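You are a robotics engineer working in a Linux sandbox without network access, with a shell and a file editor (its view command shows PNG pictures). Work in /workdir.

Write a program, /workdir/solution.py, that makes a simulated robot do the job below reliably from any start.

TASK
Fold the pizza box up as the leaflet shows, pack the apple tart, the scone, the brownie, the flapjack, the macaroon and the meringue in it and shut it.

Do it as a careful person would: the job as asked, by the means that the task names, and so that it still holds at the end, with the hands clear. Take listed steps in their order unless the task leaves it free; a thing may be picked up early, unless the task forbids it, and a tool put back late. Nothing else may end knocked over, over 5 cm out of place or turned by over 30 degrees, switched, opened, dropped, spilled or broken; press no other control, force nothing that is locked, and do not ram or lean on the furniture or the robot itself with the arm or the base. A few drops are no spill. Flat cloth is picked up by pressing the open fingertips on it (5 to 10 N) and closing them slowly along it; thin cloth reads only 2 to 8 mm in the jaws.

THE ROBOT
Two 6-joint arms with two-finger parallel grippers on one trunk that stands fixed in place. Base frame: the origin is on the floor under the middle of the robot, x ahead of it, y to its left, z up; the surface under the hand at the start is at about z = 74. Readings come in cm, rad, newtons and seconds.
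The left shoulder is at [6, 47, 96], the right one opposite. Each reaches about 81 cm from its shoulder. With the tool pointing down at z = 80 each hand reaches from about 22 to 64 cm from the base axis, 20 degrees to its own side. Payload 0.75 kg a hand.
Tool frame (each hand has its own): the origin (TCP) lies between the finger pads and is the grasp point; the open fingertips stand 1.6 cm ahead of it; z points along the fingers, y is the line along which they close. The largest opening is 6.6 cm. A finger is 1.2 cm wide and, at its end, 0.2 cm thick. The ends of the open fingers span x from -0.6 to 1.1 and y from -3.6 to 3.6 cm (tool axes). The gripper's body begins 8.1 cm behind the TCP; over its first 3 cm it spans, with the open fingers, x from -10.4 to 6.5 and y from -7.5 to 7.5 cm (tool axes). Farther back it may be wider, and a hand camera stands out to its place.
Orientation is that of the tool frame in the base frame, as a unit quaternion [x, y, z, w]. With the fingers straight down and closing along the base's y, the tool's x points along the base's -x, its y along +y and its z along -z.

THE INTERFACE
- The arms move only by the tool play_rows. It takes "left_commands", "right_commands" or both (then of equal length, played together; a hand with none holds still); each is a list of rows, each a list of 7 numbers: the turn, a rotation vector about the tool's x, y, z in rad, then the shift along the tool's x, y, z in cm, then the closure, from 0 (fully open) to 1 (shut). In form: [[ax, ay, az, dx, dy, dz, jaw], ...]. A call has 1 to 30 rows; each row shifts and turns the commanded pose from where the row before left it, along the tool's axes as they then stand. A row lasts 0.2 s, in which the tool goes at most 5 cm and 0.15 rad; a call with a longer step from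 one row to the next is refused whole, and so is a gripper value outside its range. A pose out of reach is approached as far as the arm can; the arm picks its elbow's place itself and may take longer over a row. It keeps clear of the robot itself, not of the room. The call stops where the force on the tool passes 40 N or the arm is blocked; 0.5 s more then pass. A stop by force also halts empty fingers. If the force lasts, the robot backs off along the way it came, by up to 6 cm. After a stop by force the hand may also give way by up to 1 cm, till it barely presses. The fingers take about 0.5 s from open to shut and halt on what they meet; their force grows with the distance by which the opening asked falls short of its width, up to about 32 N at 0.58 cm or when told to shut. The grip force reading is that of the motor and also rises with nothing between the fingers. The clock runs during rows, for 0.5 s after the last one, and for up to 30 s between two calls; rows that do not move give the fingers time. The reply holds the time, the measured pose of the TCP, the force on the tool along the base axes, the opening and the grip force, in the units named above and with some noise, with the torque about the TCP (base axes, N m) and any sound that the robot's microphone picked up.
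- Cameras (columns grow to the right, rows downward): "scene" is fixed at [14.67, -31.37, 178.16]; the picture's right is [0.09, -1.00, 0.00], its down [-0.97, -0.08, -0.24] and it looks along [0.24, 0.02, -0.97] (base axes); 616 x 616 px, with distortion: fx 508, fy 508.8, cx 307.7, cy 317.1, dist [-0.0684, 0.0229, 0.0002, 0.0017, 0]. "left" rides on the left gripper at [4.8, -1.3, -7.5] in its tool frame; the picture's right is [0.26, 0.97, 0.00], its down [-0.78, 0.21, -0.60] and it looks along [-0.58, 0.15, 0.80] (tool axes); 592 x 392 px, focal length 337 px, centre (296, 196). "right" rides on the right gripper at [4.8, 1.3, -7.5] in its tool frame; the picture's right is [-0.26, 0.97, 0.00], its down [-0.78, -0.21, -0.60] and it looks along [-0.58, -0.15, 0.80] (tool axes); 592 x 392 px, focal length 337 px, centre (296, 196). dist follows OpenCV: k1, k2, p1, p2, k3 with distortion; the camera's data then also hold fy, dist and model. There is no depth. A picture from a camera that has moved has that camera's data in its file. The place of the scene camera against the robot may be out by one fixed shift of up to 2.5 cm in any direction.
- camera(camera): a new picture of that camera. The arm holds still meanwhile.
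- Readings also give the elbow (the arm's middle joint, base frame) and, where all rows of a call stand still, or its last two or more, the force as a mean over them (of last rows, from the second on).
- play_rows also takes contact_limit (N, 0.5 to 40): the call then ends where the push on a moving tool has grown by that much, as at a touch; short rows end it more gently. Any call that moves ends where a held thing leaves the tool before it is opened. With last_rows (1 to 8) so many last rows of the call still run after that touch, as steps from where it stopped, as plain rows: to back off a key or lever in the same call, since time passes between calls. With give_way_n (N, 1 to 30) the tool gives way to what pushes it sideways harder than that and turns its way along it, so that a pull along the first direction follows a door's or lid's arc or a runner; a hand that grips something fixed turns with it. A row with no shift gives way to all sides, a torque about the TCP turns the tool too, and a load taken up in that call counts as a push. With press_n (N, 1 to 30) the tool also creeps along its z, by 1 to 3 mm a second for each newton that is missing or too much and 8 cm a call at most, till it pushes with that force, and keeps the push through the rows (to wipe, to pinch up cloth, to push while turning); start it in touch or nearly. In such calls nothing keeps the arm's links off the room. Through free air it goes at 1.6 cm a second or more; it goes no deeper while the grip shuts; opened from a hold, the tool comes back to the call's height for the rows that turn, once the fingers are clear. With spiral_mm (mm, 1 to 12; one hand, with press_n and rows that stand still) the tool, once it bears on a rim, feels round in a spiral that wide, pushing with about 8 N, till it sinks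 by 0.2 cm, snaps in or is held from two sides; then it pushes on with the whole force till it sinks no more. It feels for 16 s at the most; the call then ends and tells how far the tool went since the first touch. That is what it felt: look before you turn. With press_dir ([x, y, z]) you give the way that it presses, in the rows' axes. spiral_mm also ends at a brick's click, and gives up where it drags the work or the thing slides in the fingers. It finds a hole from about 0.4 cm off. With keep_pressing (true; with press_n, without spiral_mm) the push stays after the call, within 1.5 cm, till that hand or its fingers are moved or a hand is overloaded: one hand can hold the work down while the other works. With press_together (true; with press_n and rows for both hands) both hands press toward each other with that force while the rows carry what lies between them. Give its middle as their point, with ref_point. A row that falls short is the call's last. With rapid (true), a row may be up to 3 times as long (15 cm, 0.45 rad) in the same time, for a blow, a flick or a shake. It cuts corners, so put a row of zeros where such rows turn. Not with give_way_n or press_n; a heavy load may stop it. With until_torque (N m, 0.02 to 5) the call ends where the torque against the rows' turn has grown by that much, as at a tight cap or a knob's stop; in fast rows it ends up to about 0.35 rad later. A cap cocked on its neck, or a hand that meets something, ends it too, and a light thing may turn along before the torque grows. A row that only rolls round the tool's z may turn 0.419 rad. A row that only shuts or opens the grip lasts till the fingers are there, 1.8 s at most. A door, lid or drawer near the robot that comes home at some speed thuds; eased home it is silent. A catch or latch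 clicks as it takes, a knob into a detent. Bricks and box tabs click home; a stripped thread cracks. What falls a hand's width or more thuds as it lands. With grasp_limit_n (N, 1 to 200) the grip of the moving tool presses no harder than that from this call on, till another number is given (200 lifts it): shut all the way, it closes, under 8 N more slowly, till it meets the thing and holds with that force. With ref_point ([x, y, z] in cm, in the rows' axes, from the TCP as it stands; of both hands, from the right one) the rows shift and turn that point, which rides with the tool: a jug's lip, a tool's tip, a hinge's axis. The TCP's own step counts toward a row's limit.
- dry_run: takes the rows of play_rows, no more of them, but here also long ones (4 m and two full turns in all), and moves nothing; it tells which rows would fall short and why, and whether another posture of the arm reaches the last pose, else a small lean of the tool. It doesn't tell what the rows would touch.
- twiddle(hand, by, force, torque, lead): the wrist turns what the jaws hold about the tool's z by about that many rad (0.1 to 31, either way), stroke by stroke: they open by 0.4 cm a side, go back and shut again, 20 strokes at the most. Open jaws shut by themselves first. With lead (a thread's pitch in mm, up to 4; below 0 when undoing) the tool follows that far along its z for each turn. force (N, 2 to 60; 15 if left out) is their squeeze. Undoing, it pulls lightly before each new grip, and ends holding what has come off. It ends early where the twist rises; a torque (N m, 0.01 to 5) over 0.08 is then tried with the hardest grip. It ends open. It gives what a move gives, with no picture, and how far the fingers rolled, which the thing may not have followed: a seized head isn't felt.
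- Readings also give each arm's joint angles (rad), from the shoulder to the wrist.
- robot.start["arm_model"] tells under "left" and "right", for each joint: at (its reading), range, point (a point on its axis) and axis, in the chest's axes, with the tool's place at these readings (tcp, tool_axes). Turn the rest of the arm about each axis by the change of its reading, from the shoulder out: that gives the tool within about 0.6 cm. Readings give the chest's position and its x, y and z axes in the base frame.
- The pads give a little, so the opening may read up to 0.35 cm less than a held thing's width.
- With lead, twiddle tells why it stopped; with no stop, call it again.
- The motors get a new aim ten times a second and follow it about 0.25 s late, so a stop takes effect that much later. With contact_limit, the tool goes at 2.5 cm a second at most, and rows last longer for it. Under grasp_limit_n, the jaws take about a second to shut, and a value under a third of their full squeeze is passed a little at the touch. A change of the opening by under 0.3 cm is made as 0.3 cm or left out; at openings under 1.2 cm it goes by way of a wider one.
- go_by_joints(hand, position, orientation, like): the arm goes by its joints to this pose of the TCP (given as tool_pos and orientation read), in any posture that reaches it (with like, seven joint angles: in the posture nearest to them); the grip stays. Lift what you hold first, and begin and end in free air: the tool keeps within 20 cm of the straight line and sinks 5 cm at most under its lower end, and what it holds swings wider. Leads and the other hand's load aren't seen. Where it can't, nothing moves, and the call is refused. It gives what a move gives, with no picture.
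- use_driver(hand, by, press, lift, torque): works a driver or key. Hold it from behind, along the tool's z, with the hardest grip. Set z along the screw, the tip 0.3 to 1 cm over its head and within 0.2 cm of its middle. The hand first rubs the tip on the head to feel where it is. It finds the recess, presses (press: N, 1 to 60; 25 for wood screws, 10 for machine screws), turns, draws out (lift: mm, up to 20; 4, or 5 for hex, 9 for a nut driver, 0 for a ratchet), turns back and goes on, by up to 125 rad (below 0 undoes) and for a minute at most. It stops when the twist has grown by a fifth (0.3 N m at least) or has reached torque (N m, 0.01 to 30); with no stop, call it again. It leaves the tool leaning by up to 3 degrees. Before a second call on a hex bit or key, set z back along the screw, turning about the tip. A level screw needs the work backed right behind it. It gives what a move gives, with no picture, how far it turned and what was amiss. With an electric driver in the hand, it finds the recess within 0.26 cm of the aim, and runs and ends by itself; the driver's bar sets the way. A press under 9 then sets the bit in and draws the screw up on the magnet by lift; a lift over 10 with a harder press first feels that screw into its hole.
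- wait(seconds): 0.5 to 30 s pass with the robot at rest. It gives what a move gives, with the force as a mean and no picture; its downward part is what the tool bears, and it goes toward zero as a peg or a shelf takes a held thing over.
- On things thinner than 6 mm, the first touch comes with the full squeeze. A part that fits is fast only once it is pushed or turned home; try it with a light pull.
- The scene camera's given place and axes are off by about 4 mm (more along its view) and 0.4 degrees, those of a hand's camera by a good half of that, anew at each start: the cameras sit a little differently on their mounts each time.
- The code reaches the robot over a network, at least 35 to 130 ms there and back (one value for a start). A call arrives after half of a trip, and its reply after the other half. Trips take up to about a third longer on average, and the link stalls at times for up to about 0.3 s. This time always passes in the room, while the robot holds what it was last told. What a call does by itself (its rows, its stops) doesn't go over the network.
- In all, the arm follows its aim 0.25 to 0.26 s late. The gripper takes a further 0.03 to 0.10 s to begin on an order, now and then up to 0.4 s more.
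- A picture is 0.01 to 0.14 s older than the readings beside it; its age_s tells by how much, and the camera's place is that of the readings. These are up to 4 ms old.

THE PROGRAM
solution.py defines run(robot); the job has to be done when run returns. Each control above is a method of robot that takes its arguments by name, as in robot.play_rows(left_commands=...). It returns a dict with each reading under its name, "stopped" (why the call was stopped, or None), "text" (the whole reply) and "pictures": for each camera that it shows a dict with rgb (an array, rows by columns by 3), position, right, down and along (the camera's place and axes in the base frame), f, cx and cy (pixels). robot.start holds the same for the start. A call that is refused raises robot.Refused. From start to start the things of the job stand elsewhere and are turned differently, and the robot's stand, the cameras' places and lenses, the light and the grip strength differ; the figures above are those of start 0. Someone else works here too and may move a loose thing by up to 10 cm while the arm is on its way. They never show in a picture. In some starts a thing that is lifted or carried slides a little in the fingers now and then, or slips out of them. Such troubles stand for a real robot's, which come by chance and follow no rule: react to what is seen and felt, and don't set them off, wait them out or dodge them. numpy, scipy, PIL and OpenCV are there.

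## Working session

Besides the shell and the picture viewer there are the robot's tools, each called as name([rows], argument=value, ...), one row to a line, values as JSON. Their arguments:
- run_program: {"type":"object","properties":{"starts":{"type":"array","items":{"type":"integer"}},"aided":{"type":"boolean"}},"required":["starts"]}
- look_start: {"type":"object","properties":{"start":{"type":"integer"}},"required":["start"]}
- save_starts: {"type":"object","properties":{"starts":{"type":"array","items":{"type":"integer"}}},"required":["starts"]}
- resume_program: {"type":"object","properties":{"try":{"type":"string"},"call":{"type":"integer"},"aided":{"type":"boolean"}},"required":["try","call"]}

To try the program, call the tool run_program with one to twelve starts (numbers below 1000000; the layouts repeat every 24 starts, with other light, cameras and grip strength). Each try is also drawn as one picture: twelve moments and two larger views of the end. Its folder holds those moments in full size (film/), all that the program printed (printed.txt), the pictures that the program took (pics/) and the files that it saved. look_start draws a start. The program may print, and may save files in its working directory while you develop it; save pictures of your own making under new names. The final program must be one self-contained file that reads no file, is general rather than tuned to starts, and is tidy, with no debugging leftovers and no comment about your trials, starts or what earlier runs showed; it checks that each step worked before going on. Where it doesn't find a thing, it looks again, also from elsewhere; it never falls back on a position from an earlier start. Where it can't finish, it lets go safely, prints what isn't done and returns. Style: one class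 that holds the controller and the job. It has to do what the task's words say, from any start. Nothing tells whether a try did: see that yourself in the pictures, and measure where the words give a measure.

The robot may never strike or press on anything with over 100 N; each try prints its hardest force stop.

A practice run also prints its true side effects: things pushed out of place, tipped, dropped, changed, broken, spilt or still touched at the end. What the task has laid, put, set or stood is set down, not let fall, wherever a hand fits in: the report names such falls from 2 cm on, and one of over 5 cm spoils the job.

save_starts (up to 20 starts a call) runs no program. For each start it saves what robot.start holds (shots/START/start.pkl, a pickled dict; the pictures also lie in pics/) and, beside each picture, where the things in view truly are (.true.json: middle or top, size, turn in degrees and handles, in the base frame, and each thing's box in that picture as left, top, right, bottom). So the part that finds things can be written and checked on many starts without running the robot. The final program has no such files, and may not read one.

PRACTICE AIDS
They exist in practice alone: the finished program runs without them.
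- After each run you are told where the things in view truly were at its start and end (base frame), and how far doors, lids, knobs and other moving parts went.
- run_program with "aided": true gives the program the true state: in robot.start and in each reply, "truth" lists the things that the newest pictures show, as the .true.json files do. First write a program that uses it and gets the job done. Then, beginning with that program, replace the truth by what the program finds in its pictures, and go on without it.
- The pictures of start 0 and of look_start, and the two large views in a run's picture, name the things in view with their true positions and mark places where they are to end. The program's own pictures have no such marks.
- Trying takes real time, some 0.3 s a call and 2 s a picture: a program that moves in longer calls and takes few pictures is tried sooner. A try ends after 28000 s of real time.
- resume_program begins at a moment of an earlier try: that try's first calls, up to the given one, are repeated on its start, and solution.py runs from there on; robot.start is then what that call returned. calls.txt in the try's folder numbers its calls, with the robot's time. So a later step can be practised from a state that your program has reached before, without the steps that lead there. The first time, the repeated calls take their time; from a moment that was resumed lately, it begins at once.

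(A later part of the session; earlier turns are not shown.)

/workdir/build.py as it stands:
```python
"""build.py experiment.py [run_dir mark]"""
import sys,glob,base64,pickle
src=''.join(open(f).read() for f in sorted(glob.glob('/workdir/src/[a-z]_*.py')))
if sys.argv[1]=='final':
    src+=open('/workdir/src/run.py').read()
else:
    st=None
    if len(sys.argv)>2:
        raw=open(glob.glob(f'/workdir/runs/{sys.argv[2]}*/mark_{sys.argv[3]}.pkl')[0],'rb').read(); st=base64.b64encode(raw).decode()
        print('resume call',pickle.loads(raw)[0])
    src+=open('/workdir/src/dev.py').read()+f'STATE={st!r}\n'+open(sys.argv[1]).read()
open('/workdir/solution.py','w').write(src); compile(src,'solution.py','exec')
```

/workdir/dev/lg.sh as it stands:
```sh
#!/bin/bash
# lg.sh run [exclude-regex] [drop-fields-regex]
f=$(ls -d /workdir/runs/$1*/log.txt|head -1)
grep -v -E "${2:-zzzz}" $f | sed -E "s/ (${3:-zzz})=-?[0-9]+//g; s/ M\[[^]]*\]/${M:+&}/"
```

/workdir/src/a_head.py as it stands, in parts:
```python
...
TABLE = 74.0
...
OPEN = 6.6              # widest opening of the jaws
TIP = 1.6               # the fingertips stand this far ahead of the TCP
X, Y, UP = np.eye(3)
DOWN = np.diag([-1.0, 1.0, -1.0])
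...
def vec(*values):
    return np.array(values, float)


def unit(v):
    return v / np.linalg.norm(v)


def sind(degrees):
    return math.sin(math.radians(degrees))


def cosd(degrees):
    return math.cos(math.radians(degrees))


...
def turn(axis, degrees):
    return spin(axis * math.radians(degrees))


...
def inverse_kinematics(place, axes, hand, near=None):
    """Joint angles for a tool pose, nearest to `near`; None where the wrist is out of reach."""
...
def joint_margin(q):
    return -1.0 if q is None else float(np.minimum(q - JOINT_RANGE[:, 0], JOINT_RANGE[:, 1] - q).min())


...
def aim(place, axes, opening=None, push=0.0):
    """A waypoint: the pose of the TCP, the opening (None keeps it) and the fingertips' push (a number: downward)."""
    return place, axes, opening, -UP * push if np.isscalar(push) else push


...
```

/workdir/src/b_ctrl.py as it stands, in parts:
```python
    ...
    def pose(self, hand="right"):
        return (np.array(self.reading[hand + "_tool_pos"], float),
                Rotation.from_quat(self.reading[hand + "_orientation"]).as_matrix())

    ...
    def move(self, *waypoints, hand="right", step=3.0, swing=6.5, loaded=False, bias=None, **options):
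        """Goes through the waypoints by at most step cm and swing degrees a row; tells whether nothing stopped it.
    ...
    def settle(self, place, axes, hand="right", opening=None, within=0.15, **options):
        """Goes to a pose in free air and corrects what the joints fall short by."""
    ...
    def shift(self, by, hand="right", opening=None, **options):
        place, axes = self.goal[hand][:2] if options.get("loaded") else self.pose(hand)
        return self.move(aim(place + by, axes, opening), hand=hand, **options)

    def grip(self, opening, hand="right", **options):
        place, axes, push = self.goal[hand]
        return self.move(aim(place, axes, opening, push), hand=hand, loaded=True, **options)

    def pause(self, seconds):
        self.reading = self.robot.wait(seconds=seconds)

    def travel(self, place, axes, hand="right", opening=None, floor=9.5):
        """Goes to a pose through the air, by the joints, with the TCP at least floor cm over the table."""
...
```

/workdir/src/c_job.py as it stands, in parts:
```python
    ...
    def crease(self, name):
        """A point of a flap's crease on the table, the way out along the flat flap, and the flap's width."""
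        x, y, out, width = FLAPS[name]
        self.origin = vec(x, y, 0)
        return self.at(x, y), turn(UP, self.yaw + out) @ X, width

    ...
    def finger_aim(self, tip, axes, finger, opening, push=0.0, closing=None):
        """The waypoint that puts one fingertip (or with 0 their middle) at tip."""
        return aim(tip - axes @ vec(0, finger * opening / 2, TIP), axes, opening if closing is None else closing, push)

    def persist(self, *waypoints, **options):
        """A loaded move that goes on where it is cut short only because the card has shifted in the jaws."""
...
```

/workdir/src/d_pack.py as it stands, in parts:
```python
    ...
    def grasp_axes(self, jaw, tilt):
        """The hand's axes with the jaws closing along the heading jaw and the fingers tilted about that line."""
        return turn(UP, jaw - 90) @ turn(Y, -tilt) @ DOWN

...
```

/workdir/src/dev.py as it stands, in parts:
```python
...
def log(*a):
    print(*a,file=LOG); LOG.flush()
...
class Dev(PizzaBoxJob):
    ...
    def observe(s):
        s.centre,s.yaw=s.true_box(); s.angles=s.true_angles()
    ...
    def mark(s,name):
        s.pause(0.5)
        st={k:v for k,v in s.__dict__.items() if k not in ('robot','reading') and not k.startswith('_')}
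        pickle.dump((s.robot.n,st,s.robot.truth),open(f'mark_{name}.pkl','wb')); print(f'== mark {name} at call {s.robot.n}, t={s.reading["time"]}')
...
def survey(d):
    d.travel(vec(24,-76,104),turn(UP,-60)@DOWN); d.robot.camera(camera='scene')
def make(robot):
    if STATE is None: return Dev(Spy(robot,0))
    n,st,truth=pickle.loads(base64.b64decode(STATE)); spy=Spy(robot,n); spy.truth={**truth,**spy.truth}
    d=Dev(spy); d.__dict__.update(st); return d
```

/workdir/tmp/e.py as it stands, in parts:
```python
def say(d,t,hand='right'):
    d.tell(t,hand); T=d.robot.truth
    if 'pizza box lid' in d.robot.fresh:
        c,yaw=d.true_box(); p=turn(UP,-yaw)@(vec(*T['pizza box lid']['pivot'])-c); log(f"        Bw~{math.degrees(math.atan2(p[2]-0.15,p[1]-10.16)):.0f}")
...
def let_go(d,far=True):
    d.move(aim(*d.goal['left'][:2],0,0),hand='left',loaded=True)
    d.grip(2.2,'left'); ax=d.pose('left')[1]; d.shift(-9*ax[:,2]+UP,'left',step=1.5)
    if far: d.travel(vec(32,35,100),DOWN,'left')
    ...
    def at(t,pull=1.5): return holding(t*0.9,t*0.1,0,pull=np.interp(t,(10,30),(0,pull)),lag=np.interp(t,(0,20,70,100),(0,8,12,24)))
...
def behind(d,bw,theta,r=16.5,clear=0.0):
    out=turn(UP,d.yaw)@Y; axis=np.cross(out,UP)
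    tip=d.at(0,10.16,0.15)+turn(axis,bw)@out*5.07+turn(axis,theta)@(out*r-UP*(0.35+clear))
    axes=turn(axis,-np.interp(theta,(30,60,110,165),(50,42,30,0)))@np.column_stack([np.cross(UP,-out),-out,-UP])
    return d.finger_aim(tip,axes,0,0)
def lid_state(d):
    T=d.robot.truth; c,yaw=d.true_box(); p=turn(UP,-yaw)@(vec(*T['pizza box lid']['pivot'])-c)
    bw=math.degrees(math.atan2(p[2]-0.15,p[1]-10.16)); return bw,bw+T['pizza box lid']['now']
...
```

```bash
cd /workdir; ls runs/072_start9 runs/072_start9/film; tail -30 runs/072_start9/log.txt; cat runs/072_start9/printed.txt | tail -30
```

```text
runs/072_start9:
calls.txt
film
film.png
log.txt
mark_ajar.pkl
mark_down.pkl
mark_pressed.pkl
pics
printed.txt
solution.py

runs/072_start9/film:
00_1137s.png
01_1200s.png
02_1200s.png
03_1265s.png
04_1332s.png
05_1332s.png
06_1403s.png
07_1403s.png
08_1477s.png
09_1527s.png
10_1527s.png
11_1541s.png
882 push 57: op 0.00/24 F[5 -1 0] M[0.1 0.1 0. ] [0. 12.5 17.2][0. 12.5 17.2] box 38.2,-14.6,202.6 Rs=89 Wt=90 Fw=89 Rbe=90 Rw=93 Fl=103 Lid=2 Lw=93
        Bw~56
883 push 84: op 0.00/24 F[5 1 0] M[0. 0.1 0. ] [0.3 3.5 21.1][0.3 3.5 21.1] box 38.2,-14.6,202.6 Rs=89 Wt=90 Fw=89 Rbe=90 Rw=93 Fl=103 Lid=5 Lw=93
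        Bw~78
884 push 112: op 0.00/24 F[-2 -1 0] M[0. 0.1 0. ] [0.3 -5.8 20.6][0.3 -5.8 20.6] box 38.2,-14.6,202.6 Rs=89 Wt=90 Fw=89 Rbe=90 Rw=93 Fl=103 Lid=21 Lw=93
        Bw~91
889 ajar: op 0.00/24 F[0 -1 0] M[0. 0.1 0. ] [0.2 -5.9 20.5][0.2 -5.9 20.5] box 38.2,-14.7,203.4 Rs=89 Rbe=90 Rw=93 Fl=103 Lid=21 Bw=90 Lbe=90 Lw=93
        Bw~91
890 push 122: op 0.00/25 F[-4 -3 1] M[-0. 0.1 0. ] [0.2 -8.1 19.4][0.2 -8.1 19.4] box 38.1,-14.5,203.5 Rs=89 Wt=90 Rbe=90 Rw=93 Fl=103 Lid=30 Bw=90 Lw=93
        Bw~90
891 push 132: op 0.00/24 F[-3 -4 0] M[0. 0.1 -0. ] [0.1 -10.5 17.7][0.1 -10.5 17.7] box 38.1,-14.5,203.7 Rs=89 Wt=90 Rw=93 Fl=103 Lid=40 Bw=90 Ls=89 Lw=93
        Bw~90
892 push 142: op 0.00/24 F[-3 -4 1] M[-0.1 0.1 0. ] [0.1 -12.6 15.8][0.1 -12.6 15.8] box 38.1,-14.5,203.7 Rs=89 Wt=90 Fw=89 Rw=93 Fl=103 Lid=50 Ls=89 Lw=93
        Bw~90
893 push 152: op 0.00/24 F[-4 -4 0] M[0. 0. -0.] [0. -14.4 13.4][0. -14.4 13.4] box 38.1,-14.5,203.7 Rs=89 Wt=90 Fw=89 Rw=93 Fl=103 Lid=60 Ls=89 Lw=93
        Bw~90
894 push 162: op 0.00/24 F[-3 -4 1] M[0. -0. -0.] [0.1 -15.5 10.8][0.1 -15.5 10.8] box 38.1,-14.5,203.7 Rs=89 Wt=90 Fw=89 Rw=93 Fl=103 Lid=70 Ls=89 Lw=93
        Bw~90
895 push 172: op 0.00/23 F[-1 -2 2] M[-0. 0.1 -0. ] [0.1 -16.2 8. ][0.1 -16.2 8. ] box 38.1,-14.5,203.7 Rs=89 Wt=90 Fw=89 Rw=93 Fl=103 Lid=80 Ls=89 Lw=93
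        Bw~90
896 push 182: op 0.00/24 F[0 0 2] M[-0.1 0.1 -0. ] [-0. -16.6 5.8][-0. -16.6 5.8] box 38.1,-14.5,203.7 Rs=89 Wt=90 Fw=89 Rw=93 Fl=103 Lid=88 Ls=89 Lw=93
        Bw~90
899 press: op 0.00/24 F[0 0 1] M[0.1 -0.1 0. ] [0.4 -16.9 5.2][0.4 -16.9 5.2] box 38.1,-14.5,203.7 Rs=89 Wt=90 Iw=89 Fw=89 Rw=93 Fl=103 Lid=90 Bw=90 Ls=89 Lw=93
        Bw~90
900 press: op 0.00/24 F[2 1 4] M[-0.1 0. -0. ] [0.9 -16.9 4.6][0.9 -16.9 4.6] box 38.1,-14.5,203.7 Rs=89 Wt=90 Iw=89 Fw=89 Rw=93 Fl=103 Lid=92 Bw=90 Ls=89 Lw=93
        Bw~90
901 press: op 0.00/24 F[2 -1 14] M[0. -0.1 0. ] [0.9 -16.9 4.6][0.9 -16.9 4.6] box 38.1,-14.5,203.7 Rs=89 Wt=90 Iw=89 Fw=89 Rw=93 Fl=103 Lid=92 Bw=90 Ls=89 Lw=93
        Bw~90
905 off: op 0.00/24 F[0 0 -2] M[0.1 -0. -0. ] [1.2 -17. 14.2][1.2 -17. 14.2] box 38.1,-14.5,203.7 Rs=89 Wt=90 Iw=89 Fw=89 Rw=93 Fl=103 Lid=68 Bw=84 Ls=89 Lw=93
        Bw~83
== mark ajar at call 889, t=1517.1
== mark down at call 898, t=1528.6
== mark pressed at call 902, t=1533.5
```

```bash
cd /workdir; for r in 052 054 055 058 059 060 062; do echo "=== $r"; sed -n '/^STATE=/,$p' runs/${r}_start9/solution.py | tail -n +2; done
```

```text
=== 052
def run(robot):
    d=make(robot); d.observe()
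    angle=d.fold('inner wall')
    hinge,out,width=d.crease('strip')
    axes,outer,heel,lean=d.stance(hinge,out,-8,55)
    def say(t): d.tell(f'{t} roll {math.degrees(math.asin(outer*d.pose()[1][2,1])):.0f} b {d.bearing(out):.2f}')
    overhang=0.67+4.86*cosd(angle)+0.15
    inset=min(OPEN-0.4-overhang,3); log('inset',inset,'lean',lean,'heel',heel)
    tip=hinge-inset*out+UP*(CARD+heel)
    above=d.finger_aim(tip+UP*(width*sind(angle)+0.8),axes,-outer,OPEN)
    d.travel(above[0]+UP,axes,opening=OPEN); d.settle(*above[:2])
    d.move(d.finger_aim(tip+0.4*UP,axes,-outer,OPEN),d.finger_aim(tip,axes,-outer,OPEN,5),step=0.8)
    push=-20*UP-4*out
    d.pivot(out,-outer,push,gain=0.9); say('down')
    d.pivot(out,-outer,push,roll=-1,opening=4.2,grasp_limit_n=12); say('a')
    d.pivot(out,-outer,push,roll=-3,opening=inset+1.0); say('b')
    push=-28*(UP+0.35*out)
    d.pivot(out,-outer,push,gain=0.9); say('c'); d.mark('flat')
    for roll,pinch in ((0,14),(2,15),(2,15),(2,15),(2,15),(2,15),(2,15),(2,15),(2,15),(2,16),(2,16),(2,16)):
        d.pivot(out,-outer,push,roll=roll,closing=max(0,d.opening()-0.8),grasp_limit_n=pinch); say(f'pinch {pinch}')
    d.mark('lifted')
    d.robot.camera(camera='right')
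=== 054
def run(robot):
    d=make(robot); d.observe()
    hinge,out,width=d.crease('strip')
    axes,outer,heel,lean=d.stance(hinge,out,-8,55)
    def say(t): d.tell(f'{t} roll {math.degrees(math.asin(outer*d.pose()[1][2,1])):.0f} b {d.bearing(out):.2f}')
    push=-24*(UP+0.1*out)
    d.pivot(out,-outer,push,roll=-10,opening=3.4,grasp_limit_n=20); say('open')
    d.pivot(out,-outer,push,roll=-10,opening=3.4); say('back')
    push=-28*(UP+0.38*out)
    d.pivot(out,-outer,push,roll=0,opening=2.9,gain=0.9); say('close'); d.mark('again')
    for roll,pinch in ((0,16),(2,18),(2,20),(2,20),(2,20),(2,20),(0,20)):
        d.pivot(out,-outer,push,roll=roll,closing=max(0,d.opening()-0.8),grasp_limit_n=pinch); say(f'pinch {pinch}')
    d.mark('lifted')
    push=-16*UP
    for roll,pinch in ((-3,20),(-3,26),(-3,32),(0,32)):
        d.pivot(out,outer,push,roll=roll,opening=max(0,d.opening()-0.7),grasp_limit_n=pinch); say(f'slide {pinch}')
    d.grip(0,grasp_limit_n=200); say('clamp')
    d.mark('clamped'); d.robot.camera(camera='right')
    for roll in (10,10,10,10,10):
        d.pivot(out,0,-8*UP,roll=roll,closing=0); say(f'roll')
    d.robot.camera(camera='right')
=== 055
def run(robot):
    d=make(robot); d.observe()
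    hinge,out,width=d.crease('strip')
    axes,outer,heel,lean=d.stance(hinge,out,-8,55)
    d.pivot(out,-outer,-8*UP,roll=-7,opening=4,grasp_limit_n=200); d.shift(7*UP,step=1.5); d.tell('off'); d.mark('topped')
    for k in range(4):
        d.observe(); a=max(0,d.fold('front wall')); log('--',a)
        if a<33: d.prise('front wall',a)
        else: break
        d.mark(f'front{k}')
    d.robot.camera(camera='right')
=== 058
def run(robot):
    d=make(robot); d.observe()
    hinge,out,_=d.crease('front wall')
    axes,outer,heel,_=d.stance(hinge,out,-20,3)
    up=axes; axes=turn(np.cross(out,UP),-20)@axes
    def way(angle): return out*cosd(angle)+UP*sind(angle)
    def leading(wall,top,slope,opening=OPEN,clear=0.0,dist=3.9):
        tip=hinge+UP*(CARD/2+heel)+5.0*way(wall)+WALL_TOP*way(wall+top)+dist*way(slope)+(CARD/2+clear)*way(slope-90)
        return d.finger_aim(tip,axes,-outer,opening)
    def inner(y,z,opening,ax=None): return d.finger_aim(hinge-out*y+UP*(z+heel),axes if ax is None else ax,-outer,opening)
    def fingertip(finger):
        place,now_axes=d.pose(); return place+now_axes@vec(0,finger*d.opening()/2,TIP)
    w,t,h=d.fold('front wall'),d.angles['wall top'],d.angles['inner wall']
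    above=leading(w,t,w+t+h,clear=0.8,dist=4.0)
    d.travel(above[0]+2*UP,axes,opening=OPEN,floor=11.5); d.settle(*above[:2]); d.tell('above')
    for k,(p,o) in enumerate((((w,t,w+t+h),OPEN),((50,54,148),OPEN),((62,56,166),6.0),((72,56,178),5.4),((82,56,186),4.8),((90,55,191),4.4))):
        d.move(leading(*p,opening=o,dist=3.8),step=0.5,loaded=True,grasp_limit_n=10); d.tell(f'lead {p}')
    d.move(inner(4.8,5.0,4.4),step=0.4,loaded=True); d.tell('over')
    d.mark('led')
    for z in (5.3,5.6,5.9,5.4,4.9,5.3,5.7,5.2,4.7,4.3):
        d.move(inner(4.8,z,4.4),step=0.2,loaded=True); d.tell(f'z {z}')
    d.mark('down')
    d.robot.camera(camera='right')
=== 059
def run(robot):
    d=make(robot); d.observe()
    hinge,out,_=d.crease('front wall')
    axes,outer,heel,_=d.stance(hinge,out,-20,3)
    for k in range(12):
        d.pivot(out,-outer,-16*UP-7*out,slide=-0.3,opening=d.opening()-0.001,grasp_limit_n=25); d.tell('push')
    d.mark('pushed')
    d.robot.camera(camera='right')
=== 060
def run(robot):
    d=make(robot); d.observe()
    hinge,out,_=d.crease('front wall')
    axes,outer,heel,_=d.stance(hinge,out,-20,3)
    def fingertip(finger):
        place,now_axes=d.pose(); return place+now_axes@vec(0,finger*d.opening()/2,TIP)
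    for k in range(4):
        d.pivot(out,-outer,-20*UP-3*out,roll=4,closing=d.opening()-0.6,grasp_limit_n=10); d.pause(2); d.tell('lean')
    d.mark('leant')
    backing=fingertip(outer)
    for opening,height in ((3.2,2.0),(2.6,1.9),(2.0,1.7),(1.4,1.3),(0.9,1.2)):
        d.persist(d.finger_aim(vec(*backing[:2],TABLE+height+heel),axes,outer,opening,closing=opening-0.4),step=0.4,grasp_limit_n=20); d.tell(f'close {opening}')
    d.grip(0,grasp_limit_n=200); d.tell('pinch'); d.mark('pinched'); d.tell('pinched')
    d.robot.camera(camera='right')
    d.grip(2.5); d.tell('open'); d.grip(4.5); d.tell('open')
    d.robot.camera(camera='right')
=== 062
def run(robot):
    d=make(robot); d.observe()
    hinge,out,_=d.crease('front wall')
    d.pivot(out,0,-14*UP,closing=0,grasp_limit_n=4); d.tell('ease')
    d.pivot(out,0,-10*UP,closing=0,grasp_limit_n=4); d.tell('ease')
    d.grip(3.0,grasp_limit_n=200); d.tell('open'); d.shift(6*UP); d.tell('up'); d.mark('caught'); d.robot.camera(camera='right')
    d.observe(); hinge,out,_=d.crease('front wall')
    axes,outer,heel,_=d.stance(hinge,np.cross(UP,out),-3,3)
    top=hinge-0.5*out+UP*5.5
    mid=axes@vec(0.25,0,0)
    a=d.finger_aim(top-mid+UP*1.0,axes,0,OPEN)
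    d.travel(*a[:2],opening=OPEN); d.settle(*a[:2]); d.tell('above')
    d.move(d.finger_aim(top-mid,axes,0,OPEN,4),step=0.4); d.tell('touch')
    for f in (10,18,26,33,33):
        d.pivot(out,0,-f*UP,gain=0.9); d.tell(f'press {f}')
    d.shift(4*UP); d.tell('off'); d.mark('seated'); d.tell('seated')
    d.robot.camera(camera='right')
```

View /workdir/runs/072_start9/film.png

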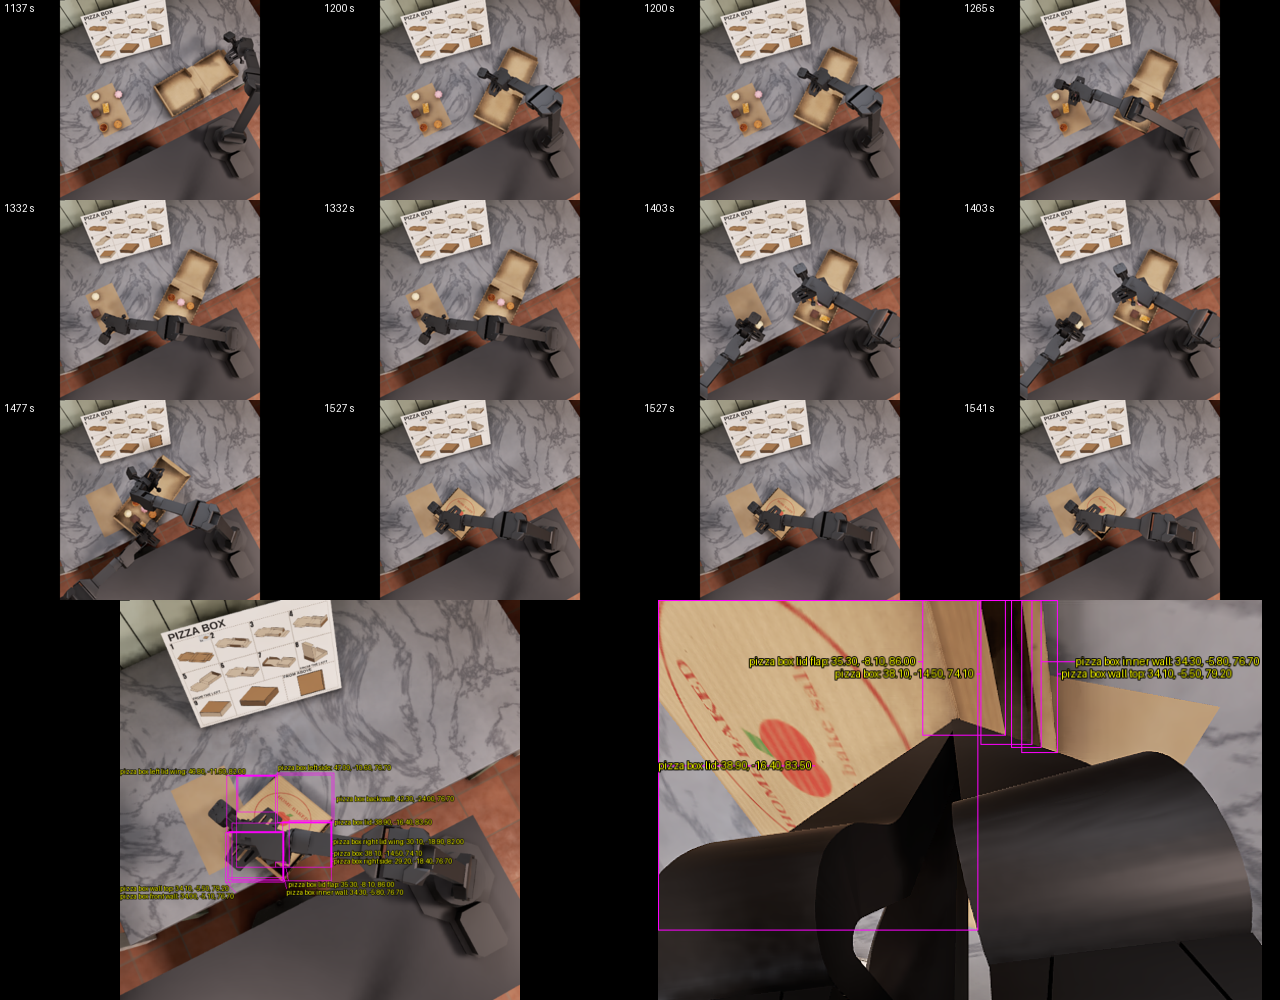

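View /workdir/tmp/leaf.png

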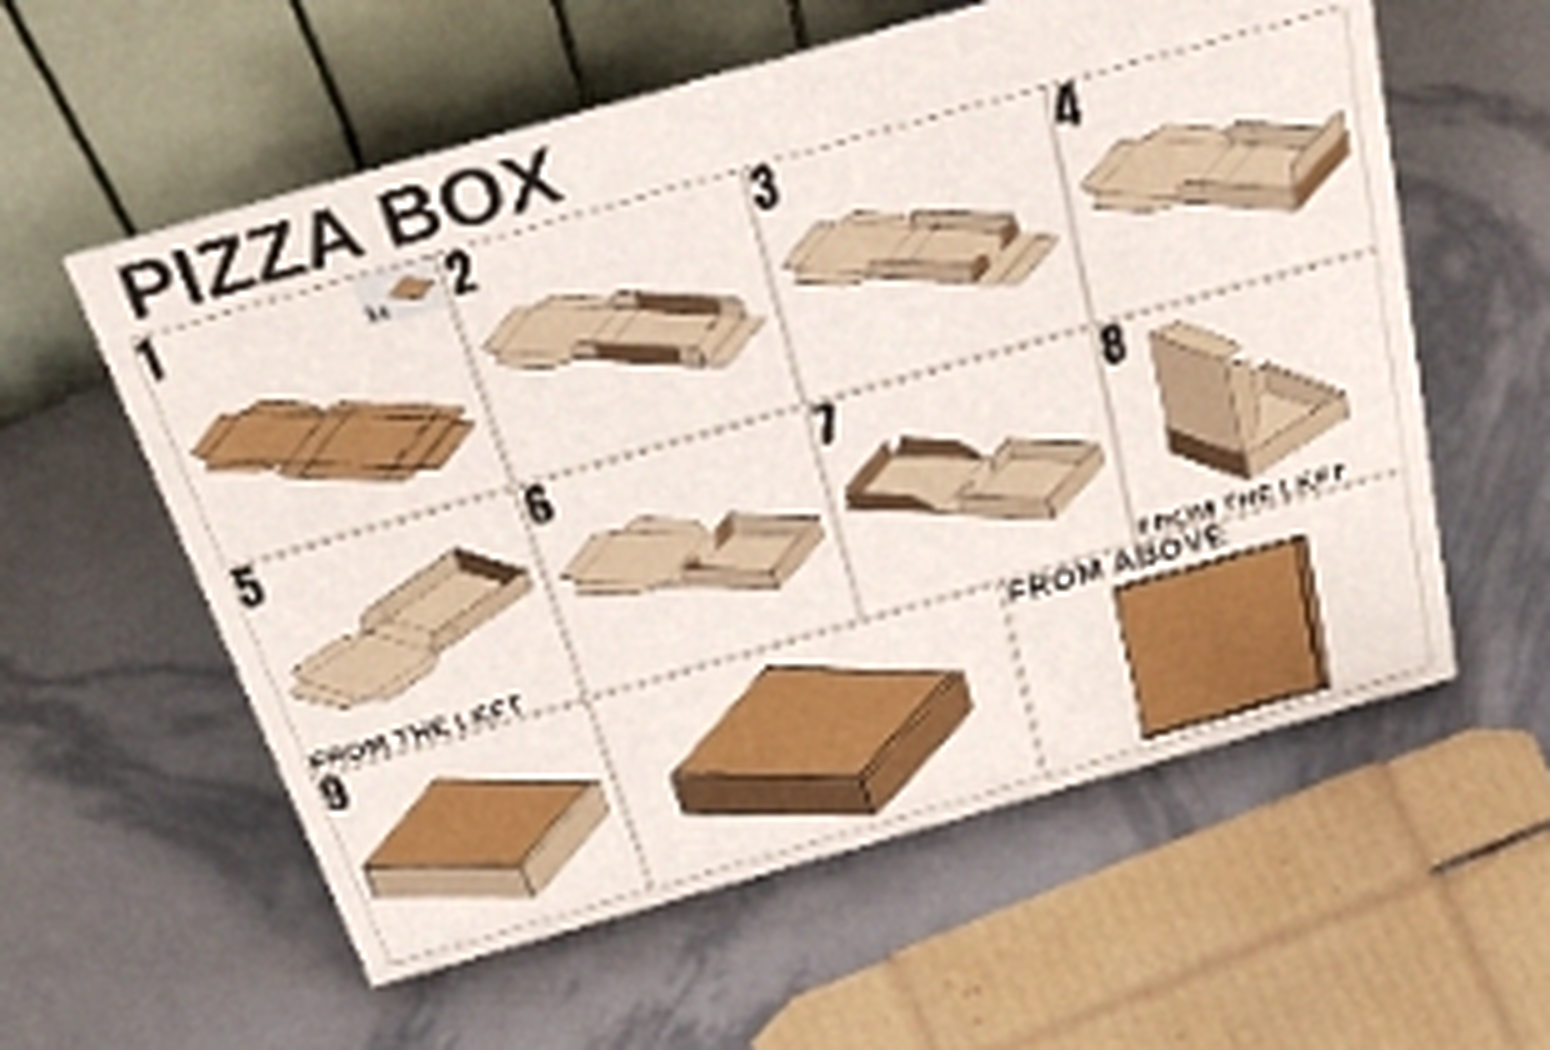

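```bash
cd /workdir; cat tmp/e.py | tail -6; cat > tmp/tuck.py <<'EOF'
def unbend(d,to=25):
    d.observe(); bw,th=lid_state(d); lid=th-bw
    hinge,out,width=d.crease('lid flap')
    axis=np.cross(out,UP); back=d.at(-2,10.16,0.15); d.origin=vec(0,10.16,0)
    ang=d.angles['lid flap']; outer=-1
    def holding(fl,opening,radius=1.8):
        R=turn(axis,bw+lid); rolled=R@turn(axis,fl-90)
        axes=np.column_stack([np.cross(UP,outer*out),outer*out,-UP])
        return d.finger_aim(back+turn(axis,bw)@out*5.07+R@(out*19.37)+rolled@UP*radius,rolled@axes,0,opening)
    d.move(holding(ang,4,6),holding(ang,4),step=1.5); say(d,'astride'); d.grip(0,grasp_limit_n=200)
    for part in np.array_split(np.linspace(ang,to,15),3):
        d.persist(*(holding(f,0) for f in part)); say(d,'unbend')
    d.pause(2)
    d.persist(*(holding(f,0) for f in np.linspace(to,70,8))); say(d,'back')
    d.move(holding(70,4),holding(70,4),holding(70,4,7),loaded=True,step=1.5); say(d,'off')
def lower(d,r=16.5):
    d.observe(); bw,th=lid_state(d); log('lid',bw,th)
    w=behind(d,bw,th,r=24,clear=2.5); d.move(aim(d.pose()[0]+5*UP,d.pose()[1],0)); d.travel(w[0]+UP*10,w[1],opening=0,floor=28)
    d.move(w,behind(d,bw,th,r=r,clear=2.5),step=1.5); say(d,'behind')
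    d.move(*(behind(d,np.interp(t,(th,110),(bw,90)),t,r) for t in np.linspace(th,112,22)[1:]),loaded=True); say(d,f'push')
    let_go(d); say(d,'ajar')
    d.move(*(behind(d,90,t,r) for t in np.linspace(112,163,11)[1:]),loaded=True,step=1.0); say(d,f'push'); d.pause(3)
    d.move(*(behind(d,90,t,r) for t in np.linspace(163,125,8)[1:]),loaded=True,step=1.5); say(d,f'up')
def backstop(d):
    d.observe(); out=turn(UP,d.yaw)@Y
    axes=d.grasp_axes(d.yaw+180,0) 
    if axes[:,0]@out>0: axes=d.grasp_axes(d.yaw,0)
    if joint_margin(inverse_kinematics(d.at(0,11,5),axes,'right'))<0.1: axes=axes@turn(UP,180)
    edge=1.1 if axes[:,0]@out<0 else 0.6
    a=d.finger_aim(d.at(0,10.31+edge+1.5,3.5),axes,0,OPEN)
    d.shift(4*UP+6*out)
    d.travel(a[0]+8*UP+2*out,axes,opening=OPEN,floor=16); d.move(a); d.settle(a[0]-1.5*out,axes); say(d,'backstop')
def tuck(d,flap=108,a=2.8,b=2.3):
    d.observe(); bw,th=lid_state(d); out=turn(UP,d.yaw)@Y; H=d.at(0,10.16,5.22)
    def block(alpha,flap,clear=0.0):
        u,n=-out*cosd(alpha)+UP*sind(alpha),out*sind(alpha)+UP*cosd(alpha)
        C=H+19.37*u
        upper,low=C-a*u+0.15*n,C-b*n+(0.15-b*math.tan(math.radians(flap-90)))*u
        y=unit(low-upper); z=-(n*(y@u)-u*(y@n))
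        axes=np.column_stack([np.cross(y*sign,z),y*sign,z])
        return d.finger_aim((upper+low)/2-z*clear,axes,0,np.linalg.norm(low-upper))
    best=None
    for sign in (1,-1):
        m=min(joint_margin(inverse_kinematics(*block(al,flap)[:2],'left')) for al in (40,25,8)); log('sign',sign,m)
        if best is None or m>best[0]: best=m,sign
    sign=best[1]
    al=180-th; log('alpha',al)
    w=block(al+3,65,4); d.travel(w[0]+3*UP,w[1],'left',opening=w[2],floor=24); d.move(w,block(al+3,65),hand='left',step=1.5); say(d,'block','left')
    for al_,fl in ((28,70),(21,80),(18,95),(16,flap),(13,flap),(10,flap),(7.5,flap)):
        d.move(block(al_,fl),hand='left',loaded=True,step=0.6); say(d,f'tuck {al_} {fl}','left')
    d.robot.camera(camera='left')
    d.move(block(7.5,flap,3),hand='left',loaded=True,step=0.6); say(d,'withdrawn','left')
    d.pause(3); say(d,'wait','left')
    axes=d.pose('left')[1]; axes=turn(np.cross(out,UP),-25)@axes
    log('axes',axes[:,2])
    d.move(d.finger_aim(d.at(0,-7,10),axes,0,0),hand='left')
    for z in (7.5,6.5,5.8,5.3,4.9):
        d.move(d.finger_aim(d.at(0,-7,z),axes,0,0),hand='left',loaded=True,step=0.5); say(d,f'press {z}','left')
    d.move(d.finger_aim(d.at(0,-7,4.9),axes,0,0,6),hand='left',loaded=True,step=0.5); say(d,f'press','left')
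    d.move(d.finger_aim(d.at(0,-7,12),axes,0,0),hand='left',loaded=True,step=1); say(d,f'off','left')
    d.shift(2*out); d.shift(10*UP); d.pause(10); say(d,'end')
def run(robot):
    d=make(robot); unbend(d); d.mark('unbent'); lower(d); backstop(d); d.mark('backed'); tuck(d)
    d.travel(vec(32,35,100),DOWN,'left'); survey(d); say(d,'final')
EOF
cat tmp/lid.py tmp/tuck.py > tmp/e.py; python3 build.py tmp/e.py 071 raised
```

```text
    d.shift(10*UP,step=0.7); d.pause(2); say(d,'off')
def run(robot):
    d=make(robot); d.observe()
    let_go(d,False); hold(d); d.origin=vec(0,10.16,0)
    if d.opening('left')<0.1: return
    shut(d)
resume call 869
```

```bash
cd /workdir; sed -i 's/d=make(robot); unbend(d)/d=make(robot); d.observe(); let_go(d,False); hold(d); unbend(d)/' tmp/tuck.py; cat tmp/lid.py tmp/tuck.py > tmp/e.py; python3 build.py tmp/e.py 071 raised
```

```text
resume call 869
```

resume_program(try="runs/071_start9", call=869, aided=true)

```text
start 9: the program crashed; ended at 1550 s after 37 calls; force stops 5, the hardest at 50 N; side effects: bake box flap is still touched; bake box lid is still touched; picture: runs/073_start9/film.png
truly, at the start (base frame, cm): pizza box middle [51.5, -33.4, 74.1], turned 176.0 degrees; apple tart middle [40.4, 6.2, 74.9], turned -104.0 degrees; pizza box inside top [51.5, -33.5, 74.3], turned 176.0 degrees; scone middle [38.5, -1.5, 75.2], turned -29.0 degrees; brownie middle [49.2, 6.7, 75.0], turned -88.0 degrees; flapjack middle [49.5, 0.7, 74.9], turned -17.0 degrees; macaroon middle [58.0, 3.3, 75.2], turned -73.0 degrees; meringue middle [53.5, -8.6, 75.2], turned -98.0 degrees; folded green t-shirt middle [45.6, 86.1, 77.0], turned -89.0 degrees; folded blue t-shirt middle [46.1, 86.6,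 75.0], turned -91.0 degrees; pizza box right front ear middle [40.2, -19.8, 74.1], turned to -0.0 degrees (shut 90.0, open 0.0); pizza box right side middle [39.4, -32.6, 74.1], turned to 0.0 degrees (shut 90.0, open 0.0); pizza box wall top middle [52.6, -17.9, 74.1], turned to -0.0 degrees (shut 90.0, open 0.0); pizza box inner wall middle [52.7, -15.1, 74.1], turned to 0.0 degrees (shut 90.0, open 0.0); pizza box front wall middle [52.4, -20.7, 74.1], turned to -0.0 degrees (shut 90.0, open 0.0); pizza box right back ear middle [38.6, -45.2, 74.1], turned to 0.0 degrees (shut 90.0, open 0.0)
truly, at the end (base frame, cm): pizza box middle [46.2, -9.8, 74.1], turned 168.0 degrees; apple tart middle [50.8, -14.8, 75.2], turned -172.0 degrees; pizza box inside top [46.1, -10.0, 74.3], turned 168.0 degrees; scone middle [39.3, -13.4, 75.5], turned -99.0 degrees; brownie middle [45.4, -6.9, 75.3], turned -95.0 degrees; flapjack middle [39.9, -6.3, 75.3], turned 168.0 degrees; macaroon middle [50.7, -7.4, 75.5], turned -150.0 degrees; meringue middle [44.8, -14.2, 75.5], turned -151.0 degrees; pizza box lid middle [42.9, -25.2, 83.8], turned to 86.5 degrees (shut 90.0, open 0.0); pizza box lid flap middle [42.9, -24.8, 91.6], turned to 155.3 degrees (shut 90.0, open 0.0); pizza box left lid wing middle [52.2, -25.2, 84.3], turned to 93.3 degrees (shut 90.0, open 0.0); pizza box right lid wing middle [34.4, -21.4, 84.3], turned to 92.8 degrees (shut 90.0, open 0.0); pizza box left back ear middle [50.8, -20.8, 76.7], turned to 90.0 degrees (shut 90.0, open 0.0); pizza box back wall middle [43.5, -22.2, 74.2], turned to 0.0 degrees (shut 90.0, open 0.0); pizza box right back ear middle [37.4, -18.0, 76.7], turned to 88.7 degrees (shut 90.0, open 0.0); pizza box left side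 middle [55.7, -11.8, 76.7], turned to 89.2 degrees (shut 90.0, open 0.0)
truly, parts that move: pizza box right front ear turns from 90 (shut) to 0 (open) degrees: -0 at the start, -0 to -0 on the way, -0 at the end; pizza box right side turns from 90 (shut) to 0 (open) degrees: 0 at the start, 0 to 89.2 on the way, 89.2 at the end; pizza box wall top turns from 90 (shut) to 0 (open) degrees: -0 at the start, -0 to 90.4 on the way, 90.4 at the end; pizza box inner wall turns from 90 (shut) to 0 (open) degrees: 0 at the start, 0 to 88.8 on the way, 88.8 at the end; pizza box front wall turns from 90 (shut) to 0 (open) degrees: -0 at the start, -0 to -0 on the way, -0 at the end; pizza box right back ear turns from 90 (shut) to 0 (open) degrees: 0 at the start, 0 to 90 on the way, 88.7 at the end; pizza box lid flap turns from 90 (shut) to 0 (open) degrees: 103.5 at the start, 27.6 to 172 on the way, 155.3 at the end; pizza box left lid wing turns from 90 (shut) to 0 (open) degrees: 93.4 at the start, 93.3 to 93.4 on the way, 93.3 at the end
== mark unbent at call 888, t=1505.8
== mark backed at call 906, t=1550.0
Traceback (most recent call last):
  File "solution.py", line 793, in run
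    d=make(robot); d.observe(); let_go(d,False); hold(d); unbend(d); d.mark('unbent'); lower(d); backstop(d); d.mark('backed'); tuck(d)
                                                                                                                                ~~~~^^^
  File "solution.py", line 778, in tuck
    w=block(al+3,65,4); d.travel(w[0]+3*UP,w[1],'left',opening=w[2],floor=24); d.move(w,block(al+3,65),hand='left',step=1.5); say(d,'block','left')
                        ~~~~~~~~^^^^^^^^^^^^^^^^^^^^^^^^^^^^^^^^^^^^^^^^^^^^^
  File "solution.py", line 270, in travel
    first, last = self.solve(start, now_axes, hand, self.joints(hand)), self.solve(end, axes, hand)
                                                                        ~~~~~~~~~~^^^^^^^^^^^^^^^^^
  File "solution.py", line 177, in solve
    raise Unfinished("a place is out of the arm's reach")
<run_path>.Unfinished: a place is out of the arm's reach
```

```bash
cd /workdir; dev/lg.sh 073 zzz "Rs|Ls|Lfe|Rbe|Lbe|Wt|Fw" | cut -c1-200
```

```text
876 above: op 2.58/0 F[0 2 0] [1.2 -4.4 5.9][-1.4 -4.4 5.9] box 37.6,-14.9,203.0 Iw=89 Rw=93 Fl=103 Lw=93
  [877] !! left hand out of reach, approached as far as the arm can: row 3 (row 3: the arm would meet the robot's body; short by 0.5 cm and 0.0 rad)
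877 astride: op 2.58/0 F[2 2 3] [0.8 -4.1 3.7][-1.8 -4.2 3.7] box 37.6,-14.9,203.0 Iw=89 Rw=93 Fl=103 Lw=93
878 held: op 0.20/32 F[0 1 0] [0.2 -4.1 3.8][0. -4.1 3.8] box 38.1,-14.9,202.0 Iw=89 Rw=93 Fl=103 Lw=93
  [879] !! left hand out of reach, approached as far as the arm can: row 1 (row 1: the arm would meet the robot's body; short by 0.3 cm and 0.0 rad)
879 pressed: op 0.20/32 F[0 -1 1] [0.2 -4.1 3.7][0. -4.2 3.7] box 38.1,-14.9,202.0 Iw=89 Rw=93 Fl=103 Lw=93
880 astride: op 3.98/0 F[1 0 1] [-1.7 21.7 14.8][-1.7 18.7 12.1] box 38.1,-14.9,202.0 Iw=89 Rw=93 Fl=103 Lw=93
        Bw~30
882 unbend: op 0.20/32 F[-1 1 -2] [-1.8 20.5 13.7][-1.8 20.3 13.6] box 38.2,-15.0,202.0 Iw=89 Rw=93 Fl=83 Lid=-2 Lw=93
        Bw~31
883 unbend: op 0.20/32 F[-5 0 -2] [-2.4 21.5 14. ][-2.4 21.3 14. ] box 38.1,-15.1,201.0 Iw=89 Rw=93 Fl=55 Lid=-2 Lw=93
        Bw~31
884 unbend: op 0.20/32 F[-6 1 0] [-2.5 22.6 13.6][-2.5 22.4 13.7] box 38.1,-15.1,201.0 Iw=89 Rw=93 Fl=28 Lid=-2 Lw=93
        Bw~30
886 back: op 0.20/33 F[5 1 -2] [-1.7 21.1 13.7][-1.7 20.9 13.7] box 38.2,-14.9,202.0 z74.3 t1 Iw=89 Rw=93 Fl=72 Lid=-2 Lw=93
        Bw~31
887 off: op 3.98/0 F[1 0 -2] [-1.8 22.4 19.3][-1.8 18.4 18.7] box 38.2,-14.9,202.0 Iw=89 Rw=93 Fl=72 Lid=-2 Lw=93
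        Bw~30
lid 29.221728917810047 27.121728917810046
891 behind: op 0.00/25 F[6 -2 -3] [0.1 20. 7.4][0.1 20. 7.4] box 38.2,-14.9,202.0 Iw=89 Rw=93 Fl=72 Lid=-2 Lw=93
        Bw~29
892 push: op 0.00/25 F[-2 -3 0] [0.1 -5.8 20.9][0.1 -5.8 20.9] box 38.2,-14.9,202.0 Iw=89 Rw=93 Fl=72 Lid=20 Lw=93
        Bw~91
896 ajar: op 0.00/25 F[0 -1 1] [-0. -5.7 20.9][-0. -5.7 20.9] box 38.1,-14.9,202.0 Rw=93 Fl=72 Lid=20 Bw=90 Lw=93
        Bw~90
897 push: op 0.00/25 F[-3 -4 0] [-0.2 -15.9 10.9][-0.2 -15.9 10.9] box 38.1,-14.9,201.9 Iw=89 Rw=93 Fl=72 Lid=70 Lw=93
        Bw~91
899 up: op 0.00/25 F[4 2 0] [0. -9.2 19.2][0. -9.2 19.2] box 38.1,-14.9,201.9 Rw=93 Fl=72 Lid=53 Bw=74 Lw=93
        Bw~75
  [901] STOP row 17: the force on the tool passed its limit at 40 N (the readings a
  [902] STOP row 4: the force on the tool passed its limit at 48 N (the readings ar
  [903] STOP row 3: the force on the tool passed its limit at 48 N (the readings ar
  [904] STOP row 3: the force on the tool passed its limit at 50 N (the readings ar
  [905] STOP row 3: the force on the tool passed its limit at 49 N (the readings ar
905 backstop: op 6.61/1 F[-2 -1 4] [0.3 7.2 10.4][-4.5 2.8 11.3] box 46.2,-9.8,167.7 Rw=93 Fl=156 Lid=86 Lw=93
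        Bw~-1
sign 1 -1.0
sign -1 -1.0
alpha 92.9272434965097
```

View /workdir/runs/073_start9/film.png

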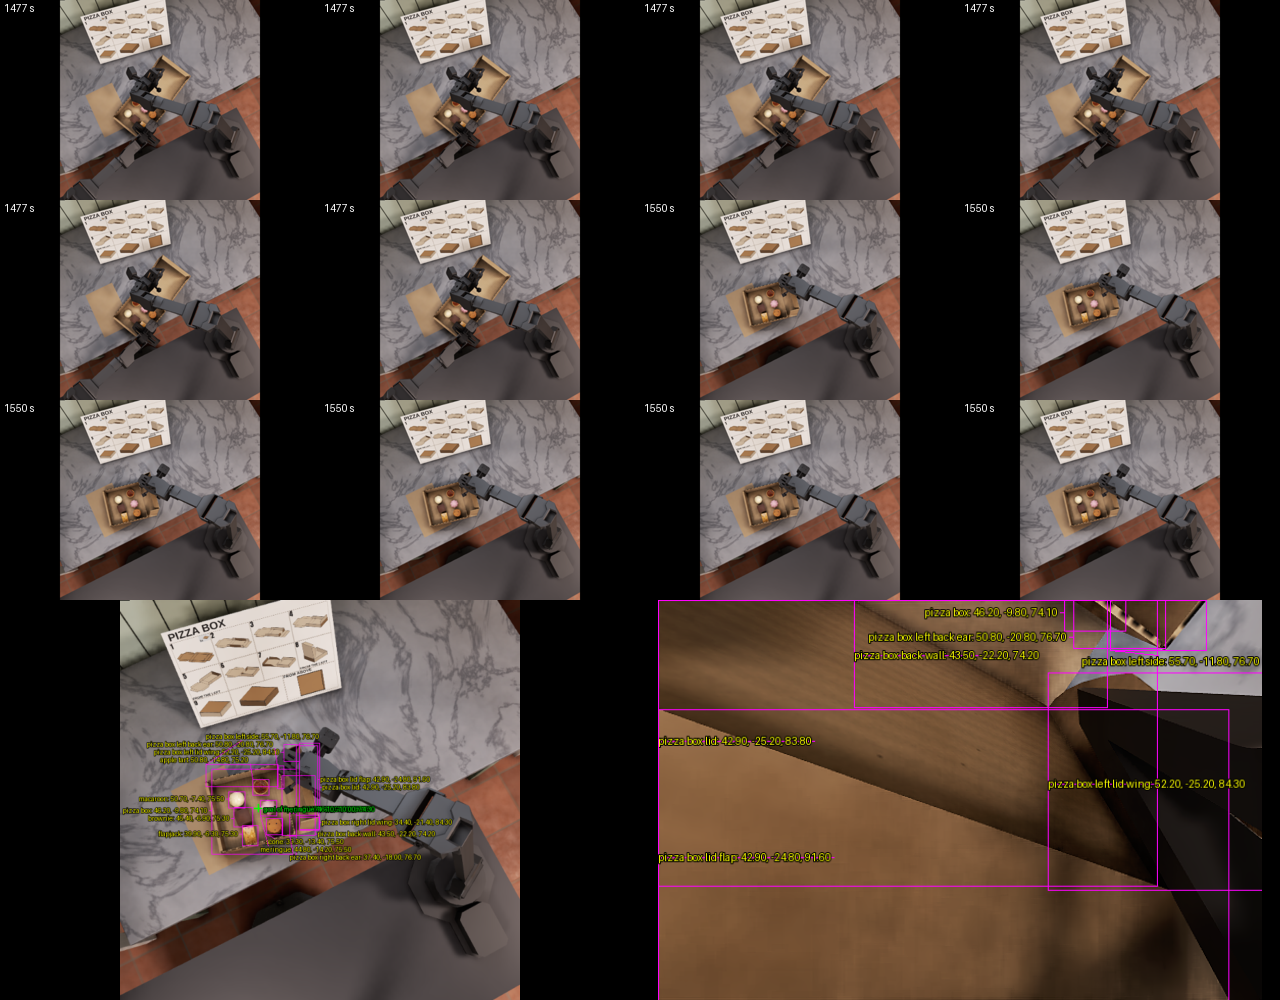

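```bash
cd /workdir; python3 - <<'EOF'
s=open('tmp/tuck.py').read()
a=s.index("    d.move(*(behind(d,90,t,r) for t in np.linspace(112,163,11)"); b=s.index("def tuck(")
s=s[:a]+'''    d.move(*(behind(d,90,t,r) for t in np.linspace(112,152,9)[1:]),loaded=True,step=1.0); say(d,f'push')
def backstop(d,alpha=27):
    d.observe(); out=turn(UP,d.yaw)@Y; H=d.at(0,10.16,5.22); axis=np.cross(out,UP)
    u,n=-out*cosd(alpha)+UP*sind(alpha),out*sind(alpha)+UP*cosd(alpha)
    axes=turn(axis,-36)@np.column_stack([np.cross(UP,-out),-out,-UP]); log('z',axes[:,2],'y',axes[:,1])
    d.move(d.finger_aim(H+u*11+0.3*n,axes,1,0),loaded=True,step=1.0); say(d,'slid')
    d.move(d.finger_aim(H+u*5.4+0.3*n,axes,1,OPEN),loaded=True,step=0.7); say(d,'backstop')
'''+s[b:]
s=s.replace("for al in (40,25,8)","for al in (28,20,8)").replace("al=180-th; log('alpha',al)","al=min(30,180-th); log('alpha',180-th)")
s=s.replace("w=block(al+3,65,4); d.travel(w[0]+3*UP,w[1],'left',opening=w[2],floor=24)","w=block(al+3,65,4); d.travel(w[0],w[1],'left',opening=w[2],floor=14)")
s=s.replace("((28,70),(21,80)","((25,70),(21,80)")
s=s.replace("d.shift(2*out); d.shift(10*UP)","d.shift(-8*d.pose()[1][:,2])")
open('tmp/tuck.py','w').write(s)
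EOF
cat tmp/lid.py tmp/tuck.py > tmp/e.py; python3 build.py tmp/e.py 071 raised
cat > tmp/t.py <<'EOF'
exec(open('/workdir/src/a_head.py').read()+"    pass\n")
for c,yaw in (((38,-15),202),((42,-4),190),((42,0),180)):
  at=lambda x,y,z:vec(*c,TABLE)+turn(UP,yaw)@vec(x,y,z); out=turn(UP,yaw)@Y; H=at(0,10.16,5.22)
  for sign in (1,-1):
    r=[]
    for alpha,flap,cl in ((33,65,4),(28,108,0),(20,108,0),(8,108,0)):
        a,b=2.8,2.3
        u,n=-out*cosd(alpha)+UP*sind(alpha),out*sind(alpha)+UP*cosd(alpha)
        C=H+19.37*u
        upper,low=C-a*u+0.15*n,C-b*n+(0.15-b*math.tan(math.radians(flap-90)))*u
        y=unit(low-upper); z=-(n*(y@u)-u*(y@n)); axes=np.column_stack([np.cross(y*sign,z),y*sign,z])
        q=inverse_kinematics((upper+low)/2-z*(cl+TIP),axes,'left'); r.append((round(joint_margin(q),2),np.round(z,2).tolist()))
    print(c,sign,r)
EOF
python3 tmp/t.py
```

```text
resume call 869
(38, -15) 1 [(-1.0, [-0.01, 0.03, -1.0]), (0.35, [0.13, -0.32, -0.94]), (0.47, [0.18, -0.44, -0.88]), (0.51, [0.24, -0.6, -0.77])]
(38, -15) -1 [(-1.0, [-0.01, 0.03, -1.0]), (0.35, [0.13, -0.32, -0.94]), (0.47, [0.18, -0.44, -0.88]), (0.51, [0.24, -0.6, -0.77])]
(42, -4) 1 [(0.22, [-0.01, 0.03, -1.0]), (0.6, [0.06, -0.34, -0.94]), (0.64, [0.08, -0.46, -0.88]), (0.62, [0.11, -0.63, -0.77])]
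(42, -4) -1 [(0.22, [-0.01, 0.03, -1.0]), (0.6, [0.06, -0.34, -0.94]), (0.61, [0.08, -0.46, -0.88]), (-0.05, [0.11, -0.63, -0.77])]
(42, 0) 1 [(0.46, [0.0, 0.03, -1.0]), (0.65, [-0.0, -0.34, -0.94]), (0.67, [-0.0, -0.47, -0.88]), (0.62, [-0.0, -0.64, -0.77])]
(42, 0) -1 [(0.46, [0.0, 0.03, -1.0]), (0.52, [-0.0, -0.34, -0.94]), (0.28, [-0.0, -0.47, -0.88]), (0.08, [-0.0, -0.64, -0.77])]
```

```bash
cd /workdir; python3 - <<'EOF'
s=open('tmp/tuck.py').read()
s=s.replace("def tuck(d,flap=108,a=2.8,b=2.3)","def tuck(d,flap=108,a=3.0,b=2.3)")
s=s.replace("def block(alpha,flap,clear=0.0):","def block(alpha,fore,clear=0.0):")
s=s.replace("(upper+low)/2-z*clear,","(upper+low)/2-z*clear+u*fore,")
s=s.replace("block(al,flap)[:2]","block(al,0)[:2]")
s=s.replace("w=block(al+3,65,4);","w=block(al+3,2,4);").replace("d.move(w,block(al+3,65),","d.move(w,block(al+3,2),")
s=s.replace("((25,70),(21,80),(18,95),(16,flap),(13,flap),(10,flap),(7.5,flap))","((24,1.8),(21,1.0),(19,0.4),(16,0),(13,0),(10,0),(7.5,0))")
s=s.replace("block(7.5,flap,3)","block(7.5,0,3)")
open('tmp/tuck.py','w').write(s)
EOF
cat tmp/lid.py tmp/tuck.py > tmp/e.py; python3 build.py tmp/e.py 071 raised
```

```text
resume call 869
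```

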